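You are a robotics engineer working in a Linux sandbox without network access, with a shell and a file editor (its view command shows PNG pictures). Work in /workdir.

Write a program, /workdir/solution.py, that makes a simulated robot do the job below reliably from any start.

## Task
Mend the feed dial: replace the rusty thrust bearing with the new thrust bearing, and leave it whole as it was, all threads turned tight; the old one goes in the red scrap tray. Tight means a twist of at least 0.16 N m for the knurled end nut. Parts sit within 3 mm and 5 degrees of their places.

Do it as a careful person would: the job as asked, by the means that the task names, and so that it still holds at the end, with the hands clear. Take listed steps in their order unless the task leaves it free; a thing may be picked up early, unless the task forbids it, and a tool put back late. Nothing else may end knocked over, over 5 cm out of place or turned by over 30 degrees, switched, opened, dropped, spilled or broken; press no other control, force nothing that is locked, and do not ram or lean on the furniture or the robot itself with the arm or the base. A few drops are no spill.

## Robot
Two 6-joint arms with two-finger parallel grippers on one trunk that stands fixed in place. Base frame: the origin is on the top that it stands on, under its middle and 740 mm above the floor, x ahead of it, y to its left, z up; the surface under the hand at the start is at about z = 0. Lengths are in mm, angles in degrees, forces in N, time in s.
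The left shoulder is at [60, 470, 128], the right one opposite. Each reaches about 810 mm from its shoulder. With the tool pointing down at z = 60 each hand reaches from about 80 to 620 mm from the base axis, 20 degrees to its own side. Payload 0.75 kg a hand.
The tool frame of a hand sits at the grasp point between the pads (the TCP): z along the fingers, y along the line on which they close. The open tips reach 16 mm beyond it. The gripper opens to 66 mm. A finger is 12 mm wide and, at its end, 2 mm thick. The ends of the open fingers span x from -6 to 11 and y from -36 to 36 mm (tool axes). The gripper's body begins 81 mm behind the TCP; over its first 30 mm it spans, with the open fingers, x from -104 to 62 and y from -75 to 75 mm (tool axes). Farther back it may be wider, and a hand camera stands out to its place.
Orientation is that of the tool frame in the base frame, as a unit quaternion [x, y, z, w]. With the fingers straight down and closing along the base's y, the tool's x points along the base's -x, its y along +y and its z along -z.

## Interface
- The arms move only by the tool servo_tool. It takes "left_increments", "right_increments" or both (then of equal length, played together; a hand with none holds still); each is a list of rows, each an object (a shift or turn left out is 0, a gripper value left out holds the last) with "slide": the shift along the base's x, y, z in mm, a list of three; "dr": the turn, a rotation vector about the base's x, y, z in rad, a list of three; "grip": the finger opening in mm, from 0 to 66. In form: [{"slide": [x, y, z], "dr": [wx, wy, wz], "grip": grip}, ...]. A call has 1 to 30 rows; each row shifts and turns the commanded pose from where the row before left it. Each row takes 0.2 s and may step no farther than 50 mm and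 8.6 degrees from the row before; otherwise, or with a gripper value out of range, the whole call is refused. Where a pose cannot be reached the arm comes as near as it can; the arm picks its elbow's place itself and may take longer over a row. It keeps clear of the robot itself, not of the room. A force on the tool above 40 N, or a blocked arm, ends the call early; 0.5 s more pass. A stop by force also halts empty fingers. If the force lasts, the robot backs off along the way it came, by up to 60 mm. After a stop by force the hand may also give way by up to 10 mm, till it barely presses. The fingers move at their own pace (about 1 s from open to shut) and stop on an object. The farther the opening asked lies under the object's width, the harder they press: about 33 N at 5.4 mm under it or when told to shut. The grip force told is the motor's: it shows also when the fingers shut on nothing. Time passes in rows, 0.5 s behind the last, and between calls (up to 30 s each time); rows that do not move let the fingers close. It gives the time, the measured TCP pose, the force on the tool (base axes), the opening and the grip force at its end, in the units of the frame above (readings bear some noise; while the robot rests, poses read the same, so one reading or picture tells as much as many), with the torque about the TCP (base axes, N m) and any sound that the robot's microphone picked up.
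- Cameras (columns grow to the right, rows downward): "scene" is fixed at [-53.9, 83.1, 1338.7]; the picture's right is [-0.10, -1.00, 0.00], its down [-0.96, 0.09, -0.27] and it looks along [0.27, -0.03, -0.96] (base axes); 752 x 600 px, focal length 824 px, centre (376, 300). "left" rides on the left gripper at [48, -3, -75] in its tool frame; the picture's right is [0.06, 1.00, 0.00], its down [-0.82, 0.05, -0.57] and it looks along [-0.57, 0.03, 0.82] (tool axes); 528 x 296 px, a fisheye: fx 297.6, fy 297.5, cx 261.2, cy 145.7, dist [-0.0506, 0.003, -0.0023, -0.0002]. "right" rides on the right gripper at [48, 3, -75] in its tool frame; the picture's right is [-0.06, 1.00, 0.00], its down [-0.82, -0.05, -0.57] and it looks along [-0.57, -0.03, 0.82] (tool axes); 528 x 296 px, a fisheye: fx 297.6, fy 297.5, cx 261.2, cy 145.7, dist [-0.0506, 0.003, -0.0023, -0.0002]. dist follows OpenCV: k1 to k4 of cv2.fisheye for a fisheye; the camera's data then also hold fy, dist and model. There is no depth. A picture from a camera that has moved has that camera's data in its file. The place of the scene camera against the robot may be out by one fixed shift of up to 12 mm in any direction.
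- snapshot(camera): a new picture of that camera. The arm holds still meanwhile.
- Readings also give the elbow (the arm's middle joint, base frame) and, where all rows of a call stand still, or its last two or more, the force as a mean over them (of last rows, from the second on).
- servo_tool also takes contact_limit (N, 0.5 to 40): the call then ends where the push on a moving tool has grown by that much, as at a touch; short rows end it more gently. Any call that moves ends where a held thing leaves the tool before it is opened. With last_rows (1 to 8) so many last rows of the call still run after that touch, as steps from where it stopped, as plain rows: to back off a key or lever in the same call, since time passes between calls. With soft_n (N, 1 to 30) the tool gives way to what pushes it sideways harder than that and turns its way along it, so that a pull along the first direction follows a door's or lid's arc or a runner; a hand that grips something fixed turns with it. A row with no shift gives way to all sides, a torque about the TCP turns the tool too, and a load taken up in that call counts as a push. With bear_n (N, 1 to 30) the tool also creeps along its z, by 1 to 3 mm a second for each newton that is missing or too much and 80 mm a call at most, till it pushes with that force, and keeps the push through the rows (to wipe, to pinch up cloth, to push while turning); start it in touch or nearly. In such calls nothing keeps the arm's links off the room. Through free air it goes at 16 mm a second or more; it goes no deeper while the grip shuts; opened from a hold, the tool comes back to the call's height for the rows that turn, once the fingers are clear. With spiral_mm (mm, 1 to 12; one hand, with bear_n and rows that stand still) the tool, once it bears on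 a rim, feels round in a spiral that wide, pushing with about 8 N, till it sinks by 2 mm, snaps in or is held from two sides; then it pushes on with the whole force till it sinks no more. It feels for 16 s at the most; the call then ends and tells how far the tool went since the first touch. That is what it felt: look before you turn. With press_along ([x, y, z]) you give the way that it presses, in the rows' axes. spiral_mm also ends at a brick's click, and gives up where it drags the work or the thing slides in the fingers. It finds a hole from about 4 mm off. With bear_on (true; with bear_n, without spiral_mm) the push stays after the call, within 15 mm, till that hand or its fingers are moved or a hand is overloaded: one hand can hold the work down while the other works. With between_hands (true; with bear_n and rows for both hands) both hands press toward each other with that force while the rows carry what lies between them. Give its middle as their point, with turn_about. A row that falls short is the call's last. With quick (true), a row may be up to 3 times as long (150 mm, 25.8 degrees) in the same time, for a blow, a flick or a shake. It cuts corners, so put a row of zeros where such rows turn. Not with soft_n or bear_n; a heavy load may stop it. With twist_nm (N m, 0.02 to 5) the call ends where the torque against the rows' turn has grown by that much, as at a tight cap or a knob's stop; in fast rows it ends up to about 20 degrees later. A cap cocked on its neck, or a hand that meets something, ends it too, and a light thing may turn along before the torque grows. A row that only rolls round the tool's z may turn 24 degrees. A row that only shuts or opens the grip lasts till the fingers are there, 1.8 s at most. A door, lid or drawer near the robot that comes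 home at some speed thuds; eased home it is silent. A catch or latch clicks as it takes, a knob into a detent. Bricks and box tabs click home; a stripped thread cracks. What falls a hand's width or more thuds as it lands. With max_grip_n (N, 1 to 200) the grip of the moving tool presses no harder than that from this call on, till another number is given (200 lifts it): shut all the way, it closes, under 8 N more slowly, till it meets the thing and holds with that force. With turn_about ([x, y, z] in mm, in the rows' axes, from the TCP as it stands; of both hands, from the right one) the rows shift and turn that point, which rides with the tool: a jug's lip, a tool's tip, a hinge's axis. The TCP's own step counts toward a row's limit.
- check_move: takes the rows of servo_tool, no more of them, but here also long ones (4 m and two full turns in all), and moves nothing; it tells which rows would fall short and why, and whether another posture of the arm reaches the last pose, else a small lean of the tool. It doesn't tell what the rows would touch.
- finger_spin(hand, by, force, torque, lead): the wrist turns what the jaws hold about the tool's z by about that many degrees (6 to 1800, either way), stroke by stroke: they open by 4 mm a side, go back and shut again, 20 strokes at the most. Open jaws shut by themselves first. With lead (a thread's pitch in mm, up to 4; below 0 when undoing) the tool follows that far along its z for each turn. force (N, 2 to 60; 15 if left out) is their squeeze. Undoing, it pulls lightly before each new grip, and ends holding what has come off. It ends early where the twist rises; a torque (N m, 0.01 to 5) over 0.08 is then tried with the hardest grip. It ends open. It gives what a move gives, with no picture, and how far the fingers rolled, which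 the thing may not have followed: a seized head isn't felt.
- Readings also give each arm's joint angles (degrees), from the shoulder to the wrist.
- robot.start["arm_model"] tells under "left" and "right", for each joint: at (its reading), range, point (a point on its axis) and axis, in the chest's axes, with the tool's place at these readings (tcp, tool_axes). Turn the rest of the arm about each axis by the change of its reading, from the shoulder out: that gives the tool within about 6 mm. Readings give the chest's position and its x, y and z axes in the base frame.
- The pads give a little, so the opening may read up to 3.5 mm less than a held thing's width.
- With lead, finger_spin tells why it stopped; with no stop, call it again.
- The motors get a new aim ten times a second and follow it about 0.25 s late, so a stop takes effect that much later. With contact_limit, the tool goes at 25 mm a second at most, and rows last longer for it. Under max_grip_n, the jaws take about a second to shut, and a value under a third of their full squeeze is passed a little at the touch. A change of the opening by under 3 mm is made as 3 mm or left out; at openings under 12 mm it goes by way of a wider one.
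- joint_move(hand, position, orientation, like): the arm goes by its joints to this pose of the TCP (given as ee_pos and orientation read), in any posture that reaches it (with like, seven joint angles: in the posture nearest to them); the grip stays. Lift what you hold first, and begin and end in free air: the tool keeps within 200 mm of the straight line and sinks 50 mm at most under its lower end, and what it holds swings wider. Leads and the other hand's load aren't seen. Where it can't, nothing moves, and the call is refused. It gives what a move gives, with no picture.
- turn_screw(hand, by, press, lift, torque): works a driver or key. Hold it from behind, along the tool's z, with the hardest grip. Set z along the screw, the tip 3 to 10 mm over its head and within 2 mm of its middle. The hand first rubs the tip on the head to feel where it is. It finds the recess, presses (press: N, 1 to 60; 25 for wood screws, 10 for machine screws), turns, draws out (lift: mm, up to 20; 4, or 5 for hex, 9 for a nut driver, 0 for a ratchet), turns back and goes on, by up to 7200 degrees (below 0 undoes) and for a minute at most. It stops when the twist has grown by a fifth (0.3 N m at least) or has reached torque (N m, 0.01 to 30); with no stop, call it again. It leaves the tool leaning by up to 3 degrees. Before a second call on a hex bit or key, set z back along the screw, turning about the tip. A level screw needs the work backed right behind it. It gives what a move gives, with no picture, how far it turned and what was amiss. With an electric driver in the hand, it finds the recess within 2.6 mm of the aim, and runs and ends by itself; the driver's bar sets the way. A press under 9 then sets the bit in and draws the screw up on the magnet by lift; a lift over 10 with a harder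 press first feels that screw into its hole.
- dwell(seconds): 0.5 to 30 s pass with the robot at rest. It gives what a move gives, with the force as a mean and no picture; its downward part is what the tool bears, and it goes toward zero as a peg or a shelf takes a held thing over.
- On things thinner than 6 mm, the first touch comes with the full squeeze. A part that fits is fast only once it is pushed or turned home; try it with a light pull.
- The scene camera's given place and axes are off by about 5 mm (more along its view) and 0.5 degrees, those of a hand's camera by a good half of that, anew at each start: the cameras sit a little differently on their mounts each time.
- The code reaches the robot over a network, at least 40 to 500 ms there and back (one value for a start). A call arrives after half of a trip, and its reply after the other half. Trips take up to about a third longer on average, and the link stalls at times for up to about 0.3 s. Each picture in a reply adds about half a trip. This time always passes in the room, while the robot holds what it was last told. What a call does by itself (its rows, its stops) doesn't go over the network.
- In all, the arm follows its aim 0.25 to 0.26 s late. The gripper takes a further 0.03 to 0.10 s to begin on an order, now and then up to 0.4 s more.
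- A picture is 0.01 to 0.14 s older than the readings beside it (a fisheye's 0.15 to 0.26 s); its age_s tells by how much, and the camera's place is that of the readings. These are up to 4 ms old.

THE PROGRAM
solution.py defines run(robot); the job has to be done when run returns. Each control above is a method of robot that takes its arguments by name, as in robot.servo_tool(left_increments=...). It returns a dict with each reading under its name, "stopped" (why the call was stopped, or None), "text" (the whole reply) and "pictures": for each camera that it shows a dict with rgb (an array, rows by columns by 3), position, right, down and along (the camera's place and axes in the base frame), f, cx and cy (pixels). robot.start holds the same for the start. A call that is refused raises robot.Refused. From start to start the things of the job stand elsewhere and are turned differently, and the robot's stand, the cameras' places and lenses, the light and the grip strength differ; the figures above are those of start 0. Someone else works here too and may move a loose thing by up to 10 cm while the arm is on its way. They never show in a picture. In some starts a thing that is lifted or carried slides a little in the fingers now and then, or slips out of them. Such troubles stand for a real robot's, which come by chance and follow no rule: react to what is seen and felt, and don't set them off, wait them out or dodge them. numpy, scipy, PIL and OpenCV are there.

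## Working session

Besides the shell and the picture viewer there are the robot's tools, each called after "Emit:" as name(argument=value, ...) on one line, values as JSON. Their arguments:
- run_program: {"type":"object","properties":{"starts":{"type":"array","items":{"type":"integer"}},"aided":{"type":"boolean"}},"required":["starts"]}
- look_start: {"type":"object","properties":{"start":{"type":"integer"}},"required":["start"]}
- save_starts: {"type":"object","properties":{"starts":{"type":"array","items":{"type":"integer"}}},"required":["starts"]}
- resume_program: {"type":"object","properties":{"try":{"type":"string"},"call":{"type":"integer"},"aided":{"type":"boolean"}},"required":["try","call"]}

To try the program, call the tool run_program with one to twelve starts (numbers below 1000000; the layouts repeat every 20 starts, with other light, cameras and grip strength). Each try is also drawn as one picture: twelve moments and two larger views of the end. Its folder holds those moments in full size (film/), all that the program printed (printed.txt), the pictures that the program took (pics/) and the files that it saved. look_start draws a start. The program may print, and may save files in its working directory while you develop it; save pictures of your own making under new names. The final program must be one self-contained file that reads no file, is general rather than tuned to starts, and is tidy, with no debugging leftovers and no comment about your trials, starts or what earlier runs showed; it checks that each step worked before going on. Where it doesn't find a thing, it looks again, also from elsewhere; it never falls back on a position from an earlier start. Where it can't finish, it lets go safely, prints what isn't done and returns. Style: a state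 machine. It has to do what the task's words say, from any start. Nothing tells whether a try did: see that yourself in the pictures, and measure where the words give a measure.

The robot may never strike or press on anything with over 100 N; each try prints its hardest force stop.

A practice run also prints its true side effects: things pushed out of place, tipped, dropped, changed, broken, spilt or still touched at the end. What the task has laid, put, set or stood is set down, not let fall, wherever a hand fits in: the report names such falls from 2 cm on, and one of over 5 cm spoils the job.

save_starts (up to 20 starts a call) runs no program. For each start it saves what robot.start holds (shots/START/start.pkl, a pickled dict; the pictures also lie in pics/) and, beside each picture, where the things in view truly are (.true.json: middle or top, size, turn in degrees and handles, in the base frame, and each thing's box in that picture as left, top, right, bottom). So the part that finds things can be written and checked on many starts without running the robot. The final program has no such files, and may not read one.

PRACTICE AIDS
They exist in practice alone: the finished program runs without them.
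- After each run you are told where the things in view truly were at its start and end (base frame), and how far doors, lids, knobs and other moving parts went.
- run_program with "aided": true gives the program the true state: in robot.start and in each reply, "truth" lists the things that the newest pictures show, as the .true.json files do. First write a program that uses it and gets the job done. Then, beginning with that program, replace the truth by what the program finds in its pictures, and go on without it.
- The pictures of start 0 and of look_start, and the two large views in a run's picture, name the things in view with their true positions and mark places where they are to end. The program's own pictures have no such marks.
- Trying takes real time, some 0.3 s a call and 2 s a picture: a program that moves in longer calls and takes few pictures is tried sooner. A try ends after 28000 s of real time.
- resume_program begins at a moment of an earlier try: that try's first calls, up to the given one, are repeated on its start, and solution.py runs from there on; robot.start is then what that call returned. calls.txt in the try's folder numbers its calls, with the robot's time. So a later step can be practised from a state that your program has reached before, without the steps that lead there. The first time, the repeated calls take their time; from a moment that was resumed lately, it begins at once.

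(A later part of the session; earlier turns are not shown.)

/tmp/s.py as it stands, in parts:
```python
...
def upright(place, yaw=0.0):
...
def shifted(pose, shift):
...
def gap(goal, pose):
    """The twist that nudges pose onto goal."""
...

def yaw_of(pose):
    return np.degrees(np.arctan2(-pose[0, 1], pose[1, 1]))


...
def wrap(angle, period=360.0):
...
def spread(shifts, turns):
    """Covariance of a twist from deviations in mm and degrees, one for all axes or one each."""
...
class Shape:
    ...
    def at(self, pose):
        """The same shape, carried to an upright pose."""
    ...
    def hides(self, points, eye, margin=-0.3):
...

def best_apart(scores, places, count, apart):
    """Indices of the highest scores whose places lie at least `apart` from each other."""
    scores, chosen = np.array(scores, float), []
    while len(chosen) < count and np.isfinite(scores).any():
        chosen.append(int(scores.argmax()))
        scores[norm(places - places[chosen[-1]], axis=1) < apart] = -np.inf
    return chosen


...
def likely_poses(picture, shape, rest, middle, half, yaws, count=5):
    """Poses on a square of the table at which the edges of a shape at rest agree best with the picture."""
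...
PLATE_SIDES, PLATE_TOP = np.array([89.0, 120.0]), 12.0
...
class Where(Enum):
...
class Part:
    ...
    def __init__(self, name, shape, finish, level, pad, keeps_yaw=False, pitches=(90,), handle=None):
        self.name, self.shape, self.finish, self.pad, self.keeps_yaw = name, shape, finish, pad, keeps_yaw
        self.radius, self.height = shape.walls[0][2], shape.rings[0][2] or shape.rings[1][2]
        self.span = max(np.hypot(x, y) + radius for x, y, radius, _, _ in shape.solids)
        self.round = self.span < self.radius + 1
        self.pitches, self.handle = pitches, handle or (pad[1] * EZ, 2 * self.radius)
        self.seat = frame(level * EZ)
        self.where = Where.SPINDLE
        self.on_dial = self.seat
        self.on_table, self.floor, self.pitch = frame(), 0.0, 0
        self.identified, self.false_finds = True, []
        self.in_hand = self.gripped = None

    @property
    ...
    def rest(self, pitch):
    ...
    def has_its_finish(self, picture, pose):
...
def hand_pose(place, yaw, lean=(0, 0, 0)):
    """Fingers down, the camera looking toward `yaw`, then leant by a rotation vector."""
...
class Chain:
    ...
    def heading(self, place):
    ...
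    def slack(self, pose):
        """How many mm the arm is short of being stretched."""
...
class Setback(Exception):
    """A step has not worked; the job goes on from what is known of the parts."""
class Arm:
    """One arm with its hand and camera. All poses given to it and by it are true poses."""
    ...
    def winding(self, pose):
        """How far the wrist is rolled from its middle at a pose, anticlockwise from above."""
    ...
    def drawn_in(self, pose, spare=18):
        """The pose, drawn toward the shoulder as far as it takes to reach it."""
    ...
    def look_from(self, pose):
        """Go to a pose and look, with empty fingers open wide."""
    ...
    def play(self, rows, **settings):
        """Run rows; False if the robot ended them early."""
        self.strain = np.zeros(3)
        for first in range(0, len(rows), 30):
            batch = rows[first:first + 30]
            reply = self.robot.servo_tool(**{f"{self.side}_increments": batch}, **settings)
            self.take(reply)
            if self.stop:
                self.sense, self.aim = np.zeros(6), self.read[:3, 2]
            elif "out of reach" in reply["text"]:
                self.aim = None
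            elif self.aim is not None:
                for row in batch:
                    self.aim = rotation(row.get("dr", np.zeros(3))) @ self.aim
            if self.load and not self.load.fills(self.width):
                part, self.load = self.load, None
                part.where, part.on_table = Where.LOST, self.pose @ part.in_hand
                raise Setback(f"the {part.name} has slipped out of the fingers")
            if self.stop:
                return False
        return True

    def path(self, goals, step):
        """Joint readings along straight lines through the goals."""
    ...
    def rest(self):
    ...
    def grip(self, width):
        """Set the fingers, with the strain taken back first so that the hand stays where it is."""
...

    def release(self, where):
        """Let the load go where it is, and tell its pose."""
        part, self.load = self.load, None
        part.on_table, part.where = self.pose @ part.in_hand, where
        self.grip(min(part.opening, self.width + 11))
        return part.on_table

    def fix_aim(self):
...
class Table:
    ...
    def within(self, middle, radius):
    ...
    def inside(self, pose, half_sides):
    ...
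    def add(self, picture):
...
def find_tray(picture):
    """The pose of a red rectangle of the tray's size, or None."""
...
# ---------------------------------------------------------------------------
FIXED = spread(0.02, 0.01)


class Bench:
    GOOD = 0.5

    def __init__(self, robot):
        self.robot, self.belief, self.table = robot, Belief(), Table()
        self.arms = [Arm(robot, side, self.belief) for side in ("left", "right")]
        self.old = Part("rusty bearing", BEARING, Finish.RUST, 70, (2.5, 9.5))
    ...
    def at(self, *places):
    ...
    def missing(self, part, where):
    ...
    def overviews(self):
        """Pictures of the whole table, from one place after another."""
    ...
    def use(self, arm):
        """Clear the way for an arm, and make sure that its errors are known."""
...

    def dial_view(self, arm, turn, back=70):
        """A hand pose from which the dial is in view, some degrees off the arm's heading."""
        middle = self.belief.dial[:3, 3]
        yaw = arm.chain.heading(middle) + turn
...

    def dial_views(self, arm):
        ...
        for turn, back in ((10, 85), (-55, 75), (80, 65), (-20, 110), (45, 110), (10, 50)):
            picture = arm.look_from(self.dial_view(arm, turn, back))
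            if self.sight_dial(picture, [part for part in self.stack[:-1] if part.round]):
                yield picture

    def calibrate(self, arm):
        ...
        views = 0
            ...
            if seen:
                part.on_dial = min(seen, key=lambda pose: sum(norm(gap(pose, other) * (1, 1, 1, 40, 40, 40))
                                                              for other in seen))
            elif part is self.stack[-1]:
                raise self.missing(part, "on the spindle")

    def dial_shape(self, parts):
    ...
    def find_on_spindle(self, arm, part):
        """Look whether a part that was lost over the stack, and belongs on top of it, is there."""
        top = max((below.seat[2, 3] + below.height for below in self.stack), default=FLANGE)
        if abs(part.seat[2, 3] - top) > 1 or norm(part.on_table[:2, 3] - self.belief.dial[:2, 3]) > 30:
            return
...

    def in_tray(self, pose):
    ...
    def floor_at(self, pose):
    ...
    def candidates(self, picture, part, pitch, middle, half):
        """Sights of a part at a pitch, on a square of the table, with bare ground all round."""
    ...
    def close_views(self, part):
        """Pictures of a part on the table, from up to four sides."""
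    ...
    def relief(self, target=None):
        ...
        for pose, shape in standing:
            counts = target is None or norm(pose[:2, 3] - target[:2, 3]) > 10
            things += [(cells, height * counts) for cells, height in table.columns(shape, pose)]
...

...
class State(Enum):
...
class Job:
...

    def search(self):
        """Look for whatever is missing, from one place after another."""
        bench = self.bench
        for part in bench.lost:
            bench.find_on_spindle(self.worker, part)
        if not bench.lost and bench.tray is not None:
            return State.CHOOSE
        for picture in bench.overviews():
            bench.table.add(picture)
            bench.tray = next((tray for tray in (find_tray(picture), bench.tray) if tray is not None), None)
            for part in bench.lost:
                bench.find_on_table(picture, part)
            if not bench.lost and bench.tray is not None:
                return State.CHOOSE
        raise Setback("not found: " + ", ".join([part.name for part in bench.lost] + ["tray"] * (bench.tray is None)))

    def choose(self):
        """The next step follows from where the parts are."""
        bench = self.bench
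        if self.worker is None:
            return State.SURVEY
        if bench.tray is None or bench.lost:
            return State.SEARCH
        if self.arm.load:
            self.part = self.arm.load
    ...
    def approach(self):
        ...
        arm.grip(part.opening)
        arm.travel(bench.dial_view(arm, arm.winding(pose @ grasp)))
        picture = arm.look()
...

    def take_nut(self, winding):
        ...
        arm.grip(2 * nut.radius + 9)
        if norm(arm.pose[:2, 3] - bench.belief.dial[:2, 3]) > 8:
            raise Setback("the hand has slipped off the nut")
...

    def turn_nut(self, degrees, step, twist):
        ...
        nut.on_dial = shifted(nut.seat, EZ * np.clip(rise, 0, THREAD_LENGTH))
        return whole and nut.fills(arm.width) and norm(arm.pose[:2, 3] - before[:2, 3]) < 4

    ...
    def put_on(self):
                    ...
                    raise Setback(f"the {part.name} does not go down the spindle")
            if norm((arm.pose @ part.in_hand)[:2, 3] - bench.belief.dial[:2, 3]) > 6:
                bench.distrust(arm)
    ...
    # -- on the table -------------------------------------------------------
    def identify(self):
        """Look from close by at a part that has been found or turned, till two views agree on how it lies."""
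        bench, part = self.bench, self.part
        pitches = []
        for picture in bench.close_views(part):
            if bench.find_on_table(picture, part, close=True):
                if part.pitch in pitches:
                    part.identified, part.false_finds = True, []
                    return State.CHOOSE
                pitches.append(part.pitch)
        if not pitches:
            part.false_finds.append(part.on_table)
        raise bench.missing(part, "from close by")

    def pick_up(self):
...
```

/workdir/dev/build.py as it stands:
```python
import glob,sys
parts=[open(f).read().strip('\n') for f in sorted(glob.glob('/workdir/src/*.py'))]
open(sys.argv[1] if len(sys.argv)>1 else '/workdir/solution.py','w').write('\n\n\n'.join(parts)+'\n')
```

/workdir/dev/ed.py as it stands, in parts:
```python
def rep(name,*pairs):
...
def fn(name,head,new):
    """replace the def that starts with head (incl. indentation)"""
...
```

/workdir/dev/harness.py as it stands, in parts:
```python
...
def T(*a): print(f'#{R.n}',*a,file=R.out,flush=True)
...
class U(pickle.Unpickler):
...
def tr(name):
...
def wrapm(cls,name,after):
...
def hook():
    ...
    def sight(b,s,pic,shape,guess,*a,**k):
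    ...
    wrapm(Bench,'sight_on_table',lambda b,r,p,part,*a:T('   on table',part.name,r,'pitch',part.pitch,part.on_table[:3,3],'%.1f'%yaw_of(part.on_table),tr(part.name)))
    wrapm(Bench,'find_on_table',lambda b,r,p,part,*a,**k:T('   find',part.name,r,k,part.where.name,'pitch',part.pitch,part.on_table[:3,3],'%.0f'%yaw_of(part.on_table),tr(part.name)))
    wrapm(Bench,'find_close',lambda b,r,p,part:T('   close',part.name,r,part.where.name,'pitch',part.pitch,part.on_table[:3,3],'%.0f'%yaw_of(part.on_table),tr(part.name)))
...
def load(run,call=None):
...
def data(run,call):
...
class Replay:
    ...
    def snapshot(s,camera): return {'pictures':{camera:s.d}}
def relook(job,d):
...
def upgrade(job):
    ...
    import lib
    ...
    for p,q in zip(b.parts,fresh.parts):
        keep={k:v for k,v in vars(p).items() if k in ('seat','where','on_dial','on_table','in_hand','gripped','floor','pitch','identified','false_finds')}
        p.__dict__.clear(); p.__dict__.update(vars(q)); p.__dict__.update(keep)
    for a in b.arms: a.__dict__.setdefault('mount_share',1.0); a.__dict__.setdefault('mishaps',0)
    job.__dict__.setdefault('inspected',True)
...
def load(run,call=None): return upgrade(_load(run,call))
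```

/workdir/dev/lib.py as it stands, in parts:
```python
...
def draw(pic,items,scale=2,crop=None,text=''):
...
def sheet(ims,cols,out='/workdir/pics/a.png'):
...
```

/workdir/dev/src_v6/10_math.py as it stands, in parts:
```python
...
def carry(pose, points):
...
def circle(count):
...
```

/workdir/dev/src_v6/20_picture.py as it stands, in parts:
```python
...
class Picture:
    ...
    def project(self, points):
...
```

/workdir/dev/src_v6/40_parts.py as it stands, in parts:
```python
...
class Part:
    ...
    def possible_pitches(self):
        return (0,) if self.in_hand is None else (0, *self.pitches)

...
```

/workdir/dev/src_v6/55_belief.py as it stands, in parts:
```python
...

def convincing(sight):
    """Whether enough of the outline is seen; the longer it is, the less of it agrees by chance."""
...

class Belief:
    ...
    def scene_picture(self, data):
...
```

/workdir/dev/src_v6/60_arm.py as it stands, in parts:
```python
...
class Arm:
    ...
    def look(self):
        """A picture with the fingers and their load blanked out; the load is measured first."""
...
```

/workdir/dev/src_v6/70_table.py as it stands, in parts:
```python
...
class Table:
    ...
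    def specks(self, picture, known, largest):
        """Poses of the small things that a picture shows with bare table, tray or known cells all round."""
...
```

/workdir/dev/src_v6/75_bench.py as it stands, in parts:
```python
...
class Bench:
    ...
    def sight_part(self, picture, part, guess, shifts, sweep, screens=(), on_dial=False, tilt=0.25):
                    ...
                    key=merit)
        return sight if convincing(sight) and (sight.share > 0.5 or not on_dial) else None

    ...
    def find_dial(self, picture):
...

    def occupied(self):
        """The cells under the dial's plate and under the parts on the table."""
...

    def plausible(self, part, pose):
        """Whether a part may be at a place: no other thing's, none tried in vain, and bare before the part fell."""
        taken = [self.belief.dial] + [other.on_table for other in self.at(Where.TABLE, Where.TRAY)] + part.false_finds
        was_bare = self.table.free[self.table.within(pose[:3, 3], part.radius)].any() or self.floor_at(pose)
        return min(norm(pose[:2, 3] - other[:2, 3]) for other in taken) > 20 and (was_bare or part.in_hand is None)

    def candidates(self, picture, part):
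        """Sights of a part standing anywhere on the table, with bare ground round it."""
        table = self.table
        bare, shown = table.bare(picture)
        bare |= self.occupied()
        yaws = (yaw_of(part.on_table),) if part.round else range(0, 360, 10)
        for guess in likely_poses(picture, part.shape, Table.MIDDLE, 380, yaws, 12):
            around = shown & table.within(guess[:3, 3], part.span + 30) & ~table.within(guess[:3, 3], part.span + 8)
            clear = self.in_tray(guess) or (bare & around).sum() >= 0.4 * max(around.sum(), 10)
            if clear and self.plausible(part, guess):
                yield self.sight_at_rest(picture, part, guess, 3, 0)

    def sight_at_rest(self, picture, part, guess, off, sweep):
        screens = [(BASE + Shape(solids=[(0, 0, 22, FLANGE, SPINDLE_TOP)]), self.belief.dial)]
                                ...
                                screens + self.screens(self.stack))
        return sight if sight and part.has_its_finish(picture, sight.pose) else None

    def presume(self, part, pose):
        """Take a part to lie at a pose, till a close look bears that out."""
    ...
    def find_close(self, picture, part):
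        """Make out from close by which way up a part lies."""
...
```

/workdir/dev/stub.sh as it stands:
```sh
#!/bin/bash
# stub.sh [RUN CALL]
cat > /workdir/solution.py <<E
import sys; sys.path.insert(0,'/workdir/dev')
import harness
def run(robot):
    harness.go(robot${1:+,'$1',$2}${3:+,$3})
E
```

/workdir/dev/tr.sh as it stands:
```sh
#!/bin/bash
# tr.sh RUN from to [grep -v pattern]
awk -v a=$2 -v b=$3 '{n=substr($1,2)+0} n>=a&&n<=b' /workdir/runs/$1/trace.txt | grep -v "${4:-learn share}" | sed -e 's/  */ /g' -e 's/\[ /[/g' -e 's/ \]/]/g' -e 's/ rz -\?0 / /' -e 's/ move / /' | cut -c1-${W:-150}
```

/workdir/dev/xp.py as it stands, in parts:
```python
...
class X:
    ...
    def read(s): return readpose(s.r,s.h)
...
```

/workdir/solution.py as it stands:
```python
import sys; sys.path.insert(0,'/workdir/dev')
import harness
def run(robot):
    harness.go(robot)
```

```bash
cd /workdir; python - <<'E'
import sys; sys.path.insert(0,'dev')
from ed import *
rep('40','''        self.in_hand = self.gripped = None
''','''        self.in_hand = self.gripped = self.left_at = None
''','''        return (0,) if self.in_hand is None else (0, *self.pitches)''','''        return (0,) if self.left_at is None else (0, *self.pitches)''')
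rep('60','''                part, self.load = self.load, None
                part.where, part.on_table = Where.LOST, self.pose @ part.in_hand
                raise Setback(f"the {part.name} has slipped out of the fingers")
''','''                raise Setback(f"the {self.unload(Where.LOST).name} has slipped out of the fingers")
''','''    def release(self, where):
        """Let the load go where it is, and tell its pose."""
        part, self.load = self.load, None
        part.on_table, part.where = self.pose @ part.in_hand, where
        self.grip(min(part.opening, self.width + 11))
        return part.on_table
''','''    def unload(self, where):
        part, self.load = self.load, None
        part.where, part.on_table = where, self.pose @ part.in_hand
        part.left_at = part.on_table
        return part

    def release(self, where):
        """Let the load go where it is, and tell its pose."""
        part = self.unload(where)
        self.grip(min(part.opening, self.width + 11))
        return part.left_at
''')
fn('75','occupied','''
    def occupied(self, picture):
        """The cells that the dial and the parts on the table cover in a picture."""
        table, dial = self.table, self.belief.dial
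        cells = [table.within(part.on_table[:3, 3], part.radius + 5) for part in self.at(Where.TABLE)]
        ground = np.pad(table.places.reshape(-1, 2), ((0, 0), (0, 1)))
        behind = self.dial_shape(self.stack).at(dial).hides(ground, picture.pose[:3, 3], 5).reshape(table.free.shape)
        return np.any([table.inside(dial, PLATE_SIDES / 2 + 4), behind, *cells], axis=0)
''')
fn('75','plausible','''
    def plausible(self, part, pose):
        """Whether a part may be at a place: no other thing's, and bare before the part fell."""
        taken = [self.belief.dial] + [other.on_table for other in self.at(Where.TABLE, Where.TRAY)]
        was_bare = self.table.free[self.table.within(pose[:3, 3], part.radius)].any() or self.floor_at(pose)
        return min(apart(pose, other) for other in taken) > 20 and (was_bare or part.left_at is None)
''')
rep('75','bare |= self.occupied()','bare |= self.occupied(picture)',
'''        return sight if convincing(sight) and (sight.share > 0.5 or not on_dial) else None''','''        return sight if convincing(sight) and (sight.share > 0.5 or not on_dial) else None''',
'''        return sight if sight and part.has_its_finish(picture, sight.pose) else None''','''        return sight if sight and sight.share > 0.42 and part.has_its_finish(picture, sight.pose) else None''',
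'norm(part.on_table[:2, 3] - self.belief.dial[:2, 3]) > 30','apart(part.on_table, self.belief.dial) > 30')
fn('75','find_on_table','''
    def leads(self, picture, part):
        """Where a picture suggests that a part is: things of its shape or, if it may have toppled, of its size."""
        leads = [(100 * (1 - sight.share), sight.pose) for sight in self.candidates(picture, part) if sight]
        if part.left_at is not None:
            strays = self.table.specks(picture, self.occupied(picture), 3 * part.span + 15)
            leads += [(50 + apart(pose, part.left_at), pose) for pose in strays if self.plausible(part, pose)]
        return [Lead(doubt + Lead.WEAK * sum(apart(pose, vain) < 25 for vain in part.false_leads), pose)
                for doubt, pose in leads]
''')
rep('75','''FIXED = spread(0.02, 0.01)

''','''FIXED = spread(0.02, 0.01)


class Lead(namedtuple("Lead", "doubt pose")):
    """A place worth a close look for a lost part."""

    WEAK = 150

''')
rep('40','self.false_finds','self.false_leads')
fn('80','search','''
    def search(self):
        """Look for whatever is missing from one place after another, till there is a good lead to it."""
        bench = self.bench
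        for part in bench.lost:
            bench.find_on_spindle(self.worker, part)
        if not bench.lost and bench.tray is not None:
            return State.CHOOSE
        best = dict.fromkeys(bench.lost, Lead(np.inf, None))
        for picture in bench.overviews():
            bench.table.add(picture)
            bench.tray = next((tray for tray in (find_tray(picture), bench.tray) if tray is not None), None)
            for part in best:
                best[part] = min([best[part], *bench.leads(picture, part)], key=lambda lead: lead.doubt)
            if bench.tray is not None and all(lead.doubt < Lead.WEAK for lead in best.values()):
                break
        for part, lead in best.items():
            if lead.pose is not None:
                bench.presume(part, lead.pose)
        unseen = [part.name for part in bench.lost] + ["tray"] * (bench.tray is None)
        if unseen:
            raise Setback("not found: " + ", ".join(unseen))
        return State.CHOOSE
''')
fn('80','identify','''
    def identify(self):
        """Look from close by at a part that has been found or turned, till two views agree on how it lies."""
        bench, part = self.bench, self.part
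        lead, seen = part.on_table, []
        for picture in bench.close_views(part):
            if bench.find_close(picture, part):
                if any(unlike(pose, part.on_table) < 18 for pose in seen):
                    part.identified, part.false_leads = True, []
                    return State.CHOOSE
                seen.append(part.on_table)
        part.false_leads.append(lead)
        raise bench.missing(part, "from close by")
''')
rep('10','''def yaw_of(pose):''','''def apart(pose, other):
    """The level distance between two poses."""
    return norm(pose[:2, 3] - other[:2, 3])


def unlike(pose, other):
    """How far two poses differ, turns counting as at 40 mm from the origin."""
    return norm(gap(pose, other) * (1, 1, 1, 40, 40, 40))


def yaw_of(pose):''')
rep('75','''                part.on_dial = min(seen, key=lambda pose: sum(norm(gap(pose, other) * (1, 1, 1, 40, 40, 40))
                                                              for other in seen))
''','''                part.on_dial = min(seen, key=lambda pose: sum(unlike(pose, other) for other in seen))
''')
rep('80','norm(arm.pose[:2, 3] - bench.belief.dial[:2, 3]) > 8','apart(arm.pose, bench.belief.dial) > 8',
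'norm(arm.pose[:2, 3] - before[:2, 3]) < 4','apart(arm.pose, before) < 4',
'norm((arm.pose @ part.in_hand)[:2, 3] - bench.belief.dial[:2, 3]) > 6','apart(arm.pose @ part.in_hand, bench.belief.dial) > 6')
rep('75','norm(pose[:2, 3] - target[:2, 3]) > 10','apart(pose, target) > 10')
rep('20','def best_apart(scores, places, count, apart):','def best_apart(scores, places, count, spacing):','at least `apart` from','at least `spacing` from','axis=1) < apart]','axis=1) < spacing]')
s=open('dev/harness.py').read()
s=s.replace('''    wrapm(Bench,'find_on_table',lambda b,r,p,part,*a,**k:T('   find',part.name,r,k,part.where.name,'pitch',part.pitch,part.on_table[:3,3],'%.0f'%yaw_of(part.on_table),tr(part.name)))''',
'''    wrapm(Bench,'leads',lambda b,r,p,part:T('   leads',part.name,sorted((round(l.doubt),l.pose[:2,3].round().tolist()) for l in r)[:3],tr(part.name)))''')
s=s.replace("'identified','false_finds')}","'identified','false_leads','left_at')}").replace("p.__dict__.update(keep)","p.__dict__.update(keep)\n        if 'left_at' not in keep and p.in_hand is not None: p.left_at=p.on_table")
open('dev/harness.py','w').write(s)
E
python dev/build.py /tmp/s.py; python dev/names.py /tmp/s.py; dev/stub.sh 035_start306 189 "stop=lambda j,s:s.name=='PULL_OFF' or harness.R.n>260"
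```

```text
undefined set()
unused {'survey', 'pull_off', 'choose', 'unscrew', 'put_on', 'tighten', 'search', 'give_up', 'inspect', 'identify', 'score', 'scrap', 'pick_up'}
unknown attrs {'T'}
long [] 1911 lines
```

Emit:
resume_program(try="035_start306", call=189, aided=true)

```text
start 306: the program ran to its end; ended at 580 s after 60 calls; force stops 0; side effects: none; picture: runs/036_start306/film.png
truly, at the start (base frame, mm): new thrust bearing middle [375.0, 41.0, 6.0], turned 158.0 degrees; graduated drum middle [370.0, -80.0, 93.0], turned -90.0 degrees; black lock ring middle [370.0, -80.0, 110.0], turned -90.0 degrees; ball crank middle [370.0, -86.0, 143.0], turned -90.0 degrees; knurled end nut middle [370.0, -80.0, 144.0], turned -90.0 degrees; red scrap tray top [214.0, 96.0, 4.0], turned -159.0 degrees; red scrap tray middle [214.0, 96.0, 13.0], turned 21.0 degrees; blue twist drill middle [300.0, 341.0, 30.0], turned -90.0 degrees; bronze reducing sleeve middle [438.0, 341.0, 30.0], turned -90.0 degrees; red bar stop middle [309.0, 397.0, 30.0], turned -90.0 degrees; feed dial leaflet middle [626.0, -190.0, 133.0], turned -100.0 degrees
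truly, at the end (base frame, mm): new thrust bearing middle [375.0, 41.0, 6.0], turned 158.0 degrees; graduated drum middle [370.0, -80.0, 93.0], turned -90.0 degrees; black lock ring middle [370.0, -80.0, 110.0], turned -90.0 degrees; ball crank middle [353.0, -260.0, 27.0], turned -148.0 degrees; knurled end nut middle [275.0, -175.0, 9.0], turned 75.0 degrees; red scrap tray top [214.0, 96.0, 4.0], turned -159.0 degrees; feed dial leaflet middle [626.0, -190.0, 133.0], turned -100.0 degrees; green countersink middle [309.0, 453.0, 30.0], turned -90.0 degrees; red bar stop middle [309.0, 397.0, 30.0], turned -90.0 degrees; yellow center drill middle [311.0, 509.0, 30.0], turned -90.0 degrees; blue twist drill middle [300.0, 341.0, 30.0], turned -90.0 degrees; tooling board middle [355.0, 425.0, 15.0], turned -90.0 degrees; bronze reducing sleeve middle [438.0, 453.0, 30.0], turned -90.0 degrees; bronze reducing sleeve middle [438.0, 397.0, 30.0], turned -90.0 degrees; bronze reducing sleeve middle [438.0, 509.0, 30.0], turned -90.0 degrees; bronze reducing sleeve middle [438.0, 341.0, 30.0], turned -90.0 degrees
IDENTIFY: the crank is not seen from close by
calls 249 clock 579.9 cpu 220
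```

```bash
cd /workdir; W=200 dev/tr.sh 036_start306 168 260 "travel\|creep\|learn\|settle\|grip" | head -60
```

```text
#189 ==== SEARCH crank t 290.8
#192 leads crank [(209, [417.0, -113.0]), (287, [361.0, -27.0]), (408, [205.0, 54.0])] ([353.0, -260.0, 27.0], -148.0, 0)
#195 leads crank [(170, [356.0, -145.0]), (260, [418.0, -60.0]), (384, [234.0, 41.0])] ([353.0, -260.0, 27.0], -148.0, 0)
#198 leads crank [(466, [211.0, 121.0])] ([353.0, -260.0, 27.0], -148.0, 0)
#201 leads crank [(109, [342.0, -316.0]), (237, [423.0, -85.0]), (422, [219.0, 77.0])] ([353.0, -260.0, 27.0], -148.0, 0)
#201 ==== IDENTIFY crank t 315.6
#207 close crank False TABLE pitch 0 [342.2 -316.49 0.] -0 ([353.0, -260.0, 27.0], -148.0, 0)
#210 close crank False TABLE pitch 0 [342.2 -316.49 0.] -0 ([353.0, -260.0, 27.0], -148.0, 0)
#213 close crank False TABLE pitch 0 [342.2 -316.49 0.] -0 ([353.0, -260.0, 27.0], -148.0, 0)
#216 close crank False TABLE pitch 0 [342.2 -316.49 0.] -0 ([353.0, -260.0, 27.0], -148.0, 0)
#216 !!!! Setback('the crank is not seen from close by')
#216 ==== RECOVER crank t 436.1
#226 ==== SEARCH crank t 478.5
#229 leads crank [(208, [417.0, -114.0]), (287, [361.0, -27.0]), (439, [225.0, 98.0])] ([353.0, -260.0, 27.0], -148.0, 0)
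#232 leads crank [(25, [363.0, -261.0]), (171, [359.0, -144.0]), (261, [417.0, -58.0])] ([353.0, -260.0, 27.0], -148.0, 0)
#232 ==== IDENTIFY crank t 489.6
#237 close crank True TABLE pitch 0 [361.6 -263.04 0.] -58 ([353.0, -260.0, 27.0], -148.0, 0)
#240 close crank True TABLE pitch 0 [361.42 -261.46 0.] -59 ([353.0, -260.0, 27.0], -148.0, 0)
#240 ==== INSPECT lock ring t 536.2
#243 on dial lock ring True z 104.0 yaw 0.0 ([370.0, -80.0, 110.0], -90.0, 0)
#246 on dial lock ring True z 104.0 yaw 0.0 ([370.0, -80.0, 110.0], -90.0, 0)
#249 loosen right sight_dial
#249 on dial lock ring True z 104.0 yaw -0.0 ([370.0, -80.0, 110.0], -90.0, 0)
#249 calibrated right dial [375.43 -85.57 -0.] ([275.0, -175.0, 9.0], 75.0, 0)
#249 ==== PULL_OFF lock ring t 579.9
```

```bash
cd /workdir; cat > dev/t53.py <<'E'
import sys; sys.path.insert(0,'/workdir/dev')
from harness import *
run=sys.argv[1]; c0=int(sys.argv[2]); name=sys.argv[3]; ims=[]
for c in map(int,sys.argv[4:]):
    job=load(run,c0); b=job.bench; part=getattr(b,name); d=data(run,c)
    if d['side']=='scene': p=b.belief.scene_picture(d)
    else: a=relook(job,d); a.width=66; a.load=None; p=a.look()
    b.table.add(p); t=time.time()
    L=sorted(b.leads(p,part),key=lambda l:l.doubt); print(c,'%.1fs'%(time.time()-t),[(round(l.doubt),l.pose[:2,3].round().tolist()) for l in L])
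    im=draw(p,[(p.project(carry(l.pose,10*circle(20))),(255,0,0)) for l in L],1,None,str(c))
    ims.append(cv2.resize(im,(528,296)))
sheet(ims,3)
E
python dev/t53.py 036_start306 189 crank 192 195 198 201 232
```

```text
192 4.0s [(209, [417.0, -113.0]), (287, [361.0, -27.0]), (408, [205.0, 54.0]), (462, [206.0, 114.0]), (474, [248.0, 142.0])]
195 4.3s [(170, [356.0, -145.0]), (260, [418.0, -60.0]), (384, [234.0, 41.0]), (462, [272.0, 136.0]), (464, [207.0, 117.0])]
198 4.0s [(466, [211.0, 121.0])]
201 4.8s [(109, [342.0, -316.0]), (237, [423.0, -85.0]), (422, [219.0, 77.0]), (462, [214.0, 118.0])]
232 4.1s [(25, [363.0, -261.0]), (171, [359.0, -144.0]), (261, [417.0, -58.0]), (388, [239.0, 48.0]), (465, [207.0, 117.0]), (484, [174.0, 123.0])]
```

View /workdir/pics/a.png

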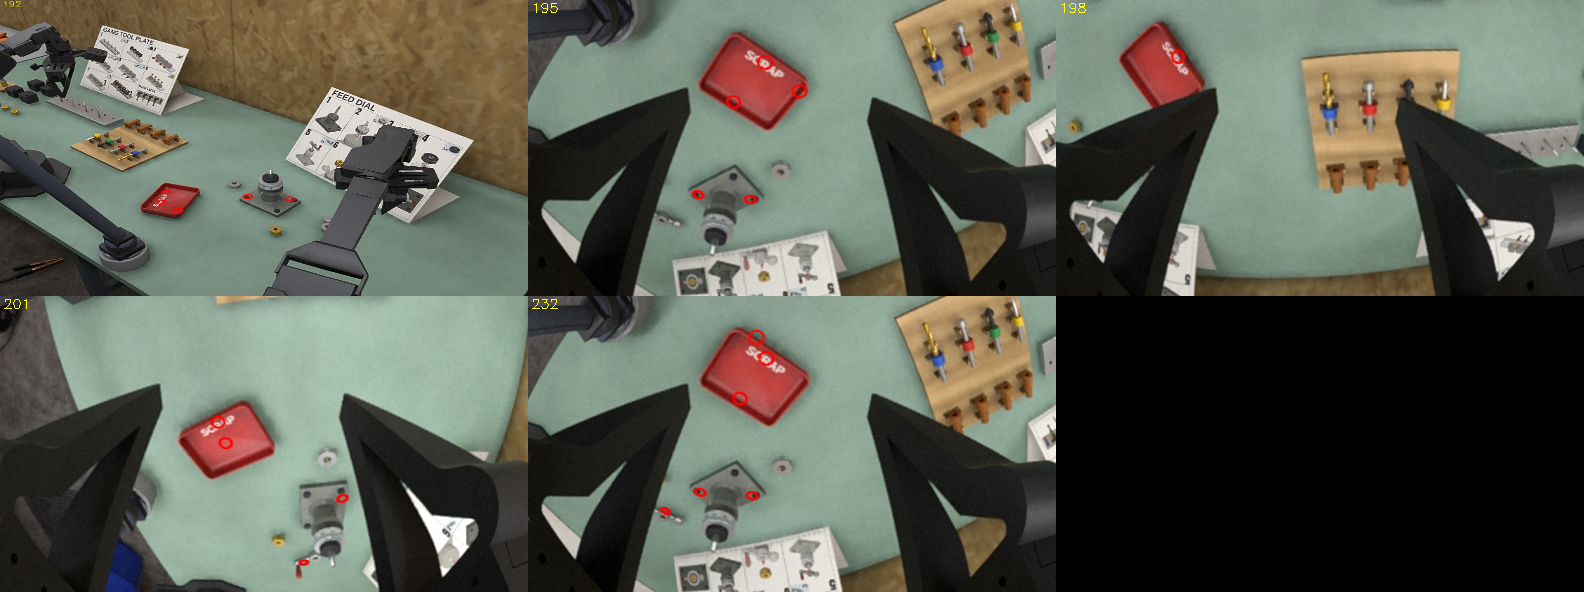

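```bash
cd /workdir; python - <<'E'
import sys; sys.path.insert(0,'dev')
from ed import *
fn('75','overviews','''
    def overviews(self, places=()):
        """Pictures from one place after another: of some given places first, then of the whole table."""
        for place in places:
            arm = self.use(max(self.arms, key=lambda arm: arm.chain.slack(hand_pose(place, 0)) + 200 * arm.calibrated))
            yield arm.look_from(self.view(arm, place, 10, 70, 290))
        for arm in self.arms:
            arm.rest()
        yield self.belief.scene_picture(self.robot.snapshot(camera="scene")["pictures"]["scene"])
        for arm in sorted(self.arms, key=lambda arm: -arm.outward * self.belief.dial[1, 3]):
            for x, y, yaw in ((150, 190, 35), (170, 330, 10), (300, 300, 100), (150, 120, 0)):
                yield arm.look_from(hand_pose((x, y * arm.outward, 320), -yaw * arm.outward))
            arm.rest()
''')
fn('75','dial_view','''
    def view(self, arm, middle, turn, back=70, height=Arm.CRUISE + 5):
        """A hand pose from which a place on the table is in view, some degrees off the arm's heading."""
        yaw = arm.chain.heading(middle) + turn
        place = arm.drawn_in(hand_pose(carry(upright((*middle[:2], 0), yaw), (-back, 0, height)), yaw))[:3, 3]
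        facing = np.degrees(np.arctan2(middle[1] - place[1], middle[0] - place[0]))
        return arm.drawn_in(hand_pose(place, facing + np.clip(wrap(yaw - facing), -20, 20)))
''')
rep('75','self.dial_view(arm, turn, back)','self.view(arm, self.belief.dial[:3, 3], turn, back)')
rep('80','bench.dial_view(arm, arm.winding(pose @ grasp))','bench.view(arm, pose[:3, 3], arm.winding(pose @ grasp))',
'''        for picture in bench.overviews():
            bench.table.add''','''        for picture in bench.overviews([part.left_at[:3, 3] for part in best if part.left_at is not None]):
            bench.table.add''')
fn('75','occupied','''
    def occupied(self, picture):
        """The cells that the dial and the parts on the table cover in a picture."""
        table, dial, eye = self.table, self.belief.dial, picture.pose[:3, 3]
        plate = shifted(dial, (dial[:3, 3] - eye) * PLATE_TOP / eye[2])
        ground = np.pad(table.places.reshape(-1, 2), ((0, 0), (0, 1)))
        cells = [table.within(part.on_table[:3, 3], part.radius + 5) for part in self.at(Where.TABLE)]
        cells += [table.inside(pose, PLATE_SIDES / 2 + 8) for pose in (dial, plate)]
        return np.any(cells, axis=0) | self.dial_shape(self.stack).at(dial).hides(ground, eye, 5).reshape(cells[0].shape)
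''')
fn('75','candidates','''
    def candidates(self, picture, part):
        """Places anywhere on the table where a part seems to stand, with bare ground round it."""
        table = self.table
        bare, shown = table.bare(picture)
        bare |= self.occupied(picture)
        yaws = (yaw_of(part.on_table),) if part.round else range(0, 360, 10)
        for guess in likely_poses(picture, part.shape, Table.MIDDLE, 380, yaws, 40):
            around = shown & table.within(guess[:3, 3], part.span + 30) & ~table.within(guess[:3, 3], part.span + 8)
            clear = self.in_tray(guess) or (bare & around).sum() >= 0.4 * max(around.sum(), 10)
            if clear and self.plausible(part, guess):
                yield guess
''')
rep('75','''        leads = [(100 * (1 - sight.share), sight.pose) for sight in self.candidates(picture, part) if sight]
''','''        sights = [self.sight_at_rest(picture, part, guess, 3, 0) for guess in islice(self.candidates(picture, part), 10)]
        leads = [(100 * (1 - sight.share), sight.pose) for sight in sights if sight]
''')
E
python dev/build.py /tmp/s.py; python dev/names.py /tmp/s.py; python dev/t53.py 036_start306 189 crank 192 195 198 201 232; grep -l "find_on_table" dev/*.py
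```

```text
undefined set()
unused {'give_up', 'identify', 'scrap', 'score', 'pick_up', 'put_on', 'inspect', 'pull_off', 'search', 'unscrew', 'choose', 'survey', 'tighten'}
unknown attrs {'T'}
long [1351, 1385] 1915 lines
192 5.0s [(408, [205.0, 54.0]), (462, [206.0, 114.0]), (474, [248.0, 142.0])]
195 4.4s [(31, [364.0, -264.0]), (384, [234.0, 41.0]), (462, [272.0, 136.0]), (464, [207.0, 117.0])]
198 4.8s [(466, [211.0, 121.0])]
201 4.7s [(109, [342.0, -316.0]), (422, [219.0, 77.0]), (462, [214.0, 118.0])]
232 4.4s [(25, [363.0, -261.0]), (388, [239.0, 48.0]), (465, [207.0, 117.0]), (484, [174.0, 123.0])]
dev/fallback.py
dev/solution_034.py
```

```bash
cd /workdir; python - <<'E'
import sys; sys.path.insert(0,'dev')
from ed import *
rep('75','''        return np.any(cells, axis=0) | self.dial_shape(self.stack).at(dial).hides(ground, eye, 5).reshape(cells[0].shape)
''','''        cells += [self.dial_shape(self.stack).at(dial).hides(ground, eye, 5).reshape(table.free.shape)]
        return np.any(cells, axis=0)
''','''        sights = [self.sight_at_rest(picture, part, guess, 3, 0) for guess in islice(self.candidates(picture, part), 10)]
''','''        guesses = islice(self.candidates(picture, part), 10)
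        sights = [self.sight_at_rest(picture, part, guess, 3, 0) for guess in guesses]
''')
E
cat > dev/t54.py <<'E'
import sys; sys.path.insert(0,'/workdir/dev')
from harness import *
for d in sorted(glob.glob('/workdir/shots/*'),key=lambda d:int(d.split('/')[-1]))[int(sys.argv[1])::2]:
    class Rb: start=pickle.load(open(d+'/start.pkl','rb'))
    b=Bench(Rb); p=b.belief.scene_picture(Rb.start['pictures']['scene'])
    tj=[json.load(open(f)) for f in glob.glob(d+'/pics/*scene.true.json')][0]
    tj=tj if isinstance(tj,list) else tj.get('things',tj)
    new=[t for t in tj if 'new thr' in t['name']]
    ok=b.find_dial(p)
    if not ok: print(d[15:],'no dial'); continue
    b.tray=find_tray(p)
    L=sorted(b.leads(p,b.new),key=lambda l:l.doubt)
    t=np.array((new[0].get('centre') or new[0].get('middle'))[:2]) if new else None
    print(d[15:],'tray',b.tray is not None,'seen' if new else 'hidden',[(round(l.doubt),round(norm(l.pose[:2,3]-t)) if new else l.pose[:2,3].round().tolist()) for l in L],flush=True)
E
(python dev/t54.py 0 > /tmp/a0 2>&1 & python dev/t54.py 1 > /tmp/a1 2>&1; wait); cat /tmp/a0 /tmp/a1 | sort -n
```

```text
0 tray False seen [(7, 20), (7, 27)]
1 no dial
2 tray True seen [(0, 15), (49, 163)]
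3 tray True seen []
4 tray True seen [(9, 2), (9, 11), (49, 194)]
5 tray True seen [(3, 14), (4, 48)]
6 tray True seen [(5, 14), (8, 70), (39, 111)]
7 tray True seen [(15, 2)]
8 tray False seen [(10, 9), (11, 12), (11, 24)]
9 tray True seen [(5, 9)]
10 tray True seen [(7, 11), (49, 161), (51, 99)]
11 tray False seen [(13, 5), (36, 102), (42, 165)]
12 tray True seen [(6, 13), (6, 5), (48, 96), (48, 51)]
13 tray True seen [(6, 11), (6, 1), (46, 107), (47, 153)]
14 tray True seen [(8, 15), (8, 16), (46, 233), (47, 66), (48, 128)]
15 tray True seen [(10, 5), (10, 41)]
16 tray True seen [(15, 12), (15, 23), (52, 120)]
17 tray True seen [(10, 7), (48, 128)]
18 tray False seen []
19 tray False seen [(19, 13), (20, 52), (45, 194), (48, 183), (49, 140)]
200 tray False seen [(11, 11)]
201 tray True seen [(14, 6)]
202 tray True seen [(13, 8), (13, 3)]
203 tray False seen [(11, 8), (11, 7)]
204 tray True seen [(4, 9)]
205 tray True seen [(7, 58), (7, 9), (48, 365)]
206 tray True seen [(6, 4)]
207 tray True seen [(17, 8)]
208 tray False seen [(25, 22), (47, 300), (47, 275)]
209 tray True seen [(12, 5), (13, 9)]
210 tray True seen [(10, 3), (10, 14)]
211 tray True seen [(13, 5)]
212 tray True seen [(9, 5), (10, 63), (10, 14), (50, 102)]
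213 tray True seen [(8, 11), (9, 20), (45, 113), (48, 160)]
214 no dial
215 tray True seen [(16, 19)]
216 tray True seen [(18, 6)]
217 tray True seen [(6, 6), (11, 69), (45, 134)]
218 tray True seen [(12, 5)]
219 tray True seen [(11, 14), (11, 67)]
```

```bash
cd /workdir; python - <<'E'
import sys; sys.path.insert(0,'dev')
from ed import *
rep('75','''        leads = [(100 * (1 - sight.share), sight.pose) for sight in sights if sight]
''','''        leads = [(400 * (1 - sight.share) + surprise(sight), sight.pose) for sight in sights if sight]
''')
rep('55','''def convincing(sight):''','''def surprise(sight):
    """The squared number of deviations by which the thing is seen off the guess."""
    return sight.weight @ sight.doubt @ sight.weight


def convincing(sight):''')
E
(python dev/t54.py 0 > /tmp/a0 2>&1 & python dev/t54.py 1 > /tmp/a1 2>&1; wait); cat /tmp/a0 /tmp/a1 | sort -n | cut -d' ' -f1,5- | tr '\n' ';'; python dev/t53.py 036_start306 189 crank 195 232
```

```text
0 [(30, 20), (31, 27)];1;2 [(1, 15), (197, 163)];3 [];4 [(37, 2), (38, 11), (197, 194)];5 [(11, 14), (55, 48)];6 [(18, 14), (82, 70), (162, 111)];7 [(59, 2)];8 [(44, 12), (46, 9), (46, 24)];9 [(18, 9)];10 [(29, 11), (204, 99), (227, 161)];11 [(52, 5), (148, 102), (209, 165)];12 [(25, 13), (27, 5), (192, 96), (194, 51)];13 [(26, 1), (27, 11), (184, 107), (230, 153)];14 [(33, 16), (33, 15), (189, 66), (192, 128), (250, 233)];15 [(38, 5), (65, 41)];16 [(58, 12), (60, 23), (222, 120)];17 [(42, 7), (193, 128)];18 [];19 [(77, 13), (109, 52), (195, 140), (206, 183), (215, 194)];200 [(45, 11)];201 [(55, 6)];202 [(51, 8), (52, 3)];203 [(45, 7), (47, 8)];204 [(15, 9)];205 [(28, 9), (65, 58), (194, 365)];206 [(23, 4)];207 [(67, 8)];208 [(101, 22), (190, 275), (222, 300)];209 [(49, 5), (53, 9)];210 [(40, 3),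 (41, 14)];211 [(54, 5)];212 [(35, 5), (42, 14), (74, 63), (229, 102)];213 [(31, 11), (37, 20), (182, 113), (234, 160)];214;215 [(63, 19)];216 [(71, 6)];217 [(23, 6), (86, 69), (182, 134)];218 [(47, 5)];219 [(44, 14), (90, 67)];195 4.5s [(122, [364.0, -264.0]), (384, [234.0, 41.0]), (462, [272.0, 136.0]), (464, [207.0, 117.0])]
232 4.5s [(99, [363.0, -261.0]), (388, [239.0, 48.0]), (465, [207.0, 117.0]), (484, [174.0, 123.0])]
```

```bash
cd /workdir; cat > dev/nutput.py <<'E'
import glob,re,sys
for pat in sys.argv[1:]:
  for f in sorted(glob.glob(f'/workdir/runs/{pat}_start*/trace.txt')):
    L=open(f).read().split('\n'); on=False; out=[]
    for l in L:
        if '====' in l:
            if on: print(f.split('/')[-2],' '.join(out))
            on='PUT_ON end nut' in l; out=[]
        if not on: continue
        num=lambda s:[float(x) for x in re.findall(r'-?\d+\.?\d*',s)]
        if 'load end nut' in l:
            ih=num(l.split('in hand')[1].split('tilt')[0]); at=num(l.split(' at ')[1].split('yaw')[0]); tr=num(l.split('true')[1])
            out=['zerr %.1f |'%(at[2]-(tr[2]-9)) if tr else '?']
        m=re.search(r' (creep|feel_for_hole) .*-> \[(.*?)\].* F \[(.*?)\]',l)
        if m and 'rel' not in out: out.append(('SP' if 'spiral' in l else '')+'%.1f/%.0f'%(num(m[2])[2]-ih[2],num(m[3])[2]))
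        if 'grip release' in l: out.append('rel')
        if 'on dial end nut' in l: out.append(l.split('end nut')[1].split('yaw')[0])
E
python dev/nutput.py 022 033 035
```

```text
022_start106 zerr -1.5 | 147.9/4 145.3/11 142.3/4 rel  True z 139.4 
022_start107 zerr -0.8 | 148.5/4 144.0/2 143.5/2 143.1/4 141.0/4 rel  True z 144.0 
022_start116 zerr -0.7 | 149.8/6 146.7/5 143.8/5 144.2/-8 142.6/4 rel  True z 143.5 
022_start120 zerr -1.2 | 151.6/5 146.3/6 146.2/9 146.2/10 145.1/7 141.7/-2 rel  True z 142.7 
022_start121 zerr 6.0 | 147.3/5 147.3/7 147.3/8 147.2/9 147.2/10 151.8/-6 SP145.2/4 145.2/16 rel  True z 144.9 
022_start122 zerr -0.9 | 148.5/4 147.3/10 147.4/10 141.5/13 rel  True z 142.8 
022_start123 zerr -0.7 | 149.6/6 145.6/6 143.5/-6 142.4/6 rel  True z 142.5 
022_start125 zerr -0.6 | 148.6/2 147.6/3 147.2/14 147.2/2 SP142.0/2 rel  True z 142.9 
022_start128 zerr -1.4 | 150.4/4 146.0/3 142.2/4 rel  True z 142.4 
033_start114 zerr -0.1 | 149.4/3 146.1/3 142.2/4 rel  True z 142.7 
033_start124 zerr -0.8 | 149.9/4 145.5/1 143.3/5 142.4/3 rel  True z 143.2 
033_start126 zerr -0.1 | 149.4/4 146.7/5 144.1/4 142.0/0 rel  True z 142.5 
033_start129 zerr -2.0 | 148.7/6 146.7/6 142.8/6 rel  True z 143.1 
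033_start130 zerr 0.1 | 152.5/6 146.0/5 142.9/-3 rel  True z 143.2 
033_start135 zerr -1.1 | 147.8/3 147.0/3 147.0/7 147.0/9 147.0/10 155.9/-6 SP140.6/8 rel  True z 142.6 
033_start136 zerr -0.6 | 150.0/1 145.5/6 141.9/5 rel  True z 142.6 
033_start137 zerr -2.0 | 149.0/3 146.1/4 145.8/4 143.4/4 140.9/6 rel  True z 143.1 
033_start138 zerr 6.0 | 152.9/9 152.9/10 152.9/12 152.9/13 162.5/-7 SP146.7/18 146.5/18 146.6/1 SP144.5/18 144.5/17 rel  True z 144.0 
035_start309 zerr -0.2 | 154.4/5 147.9/6 143.4/5 141.3/11 rel  True z 142.4 
```

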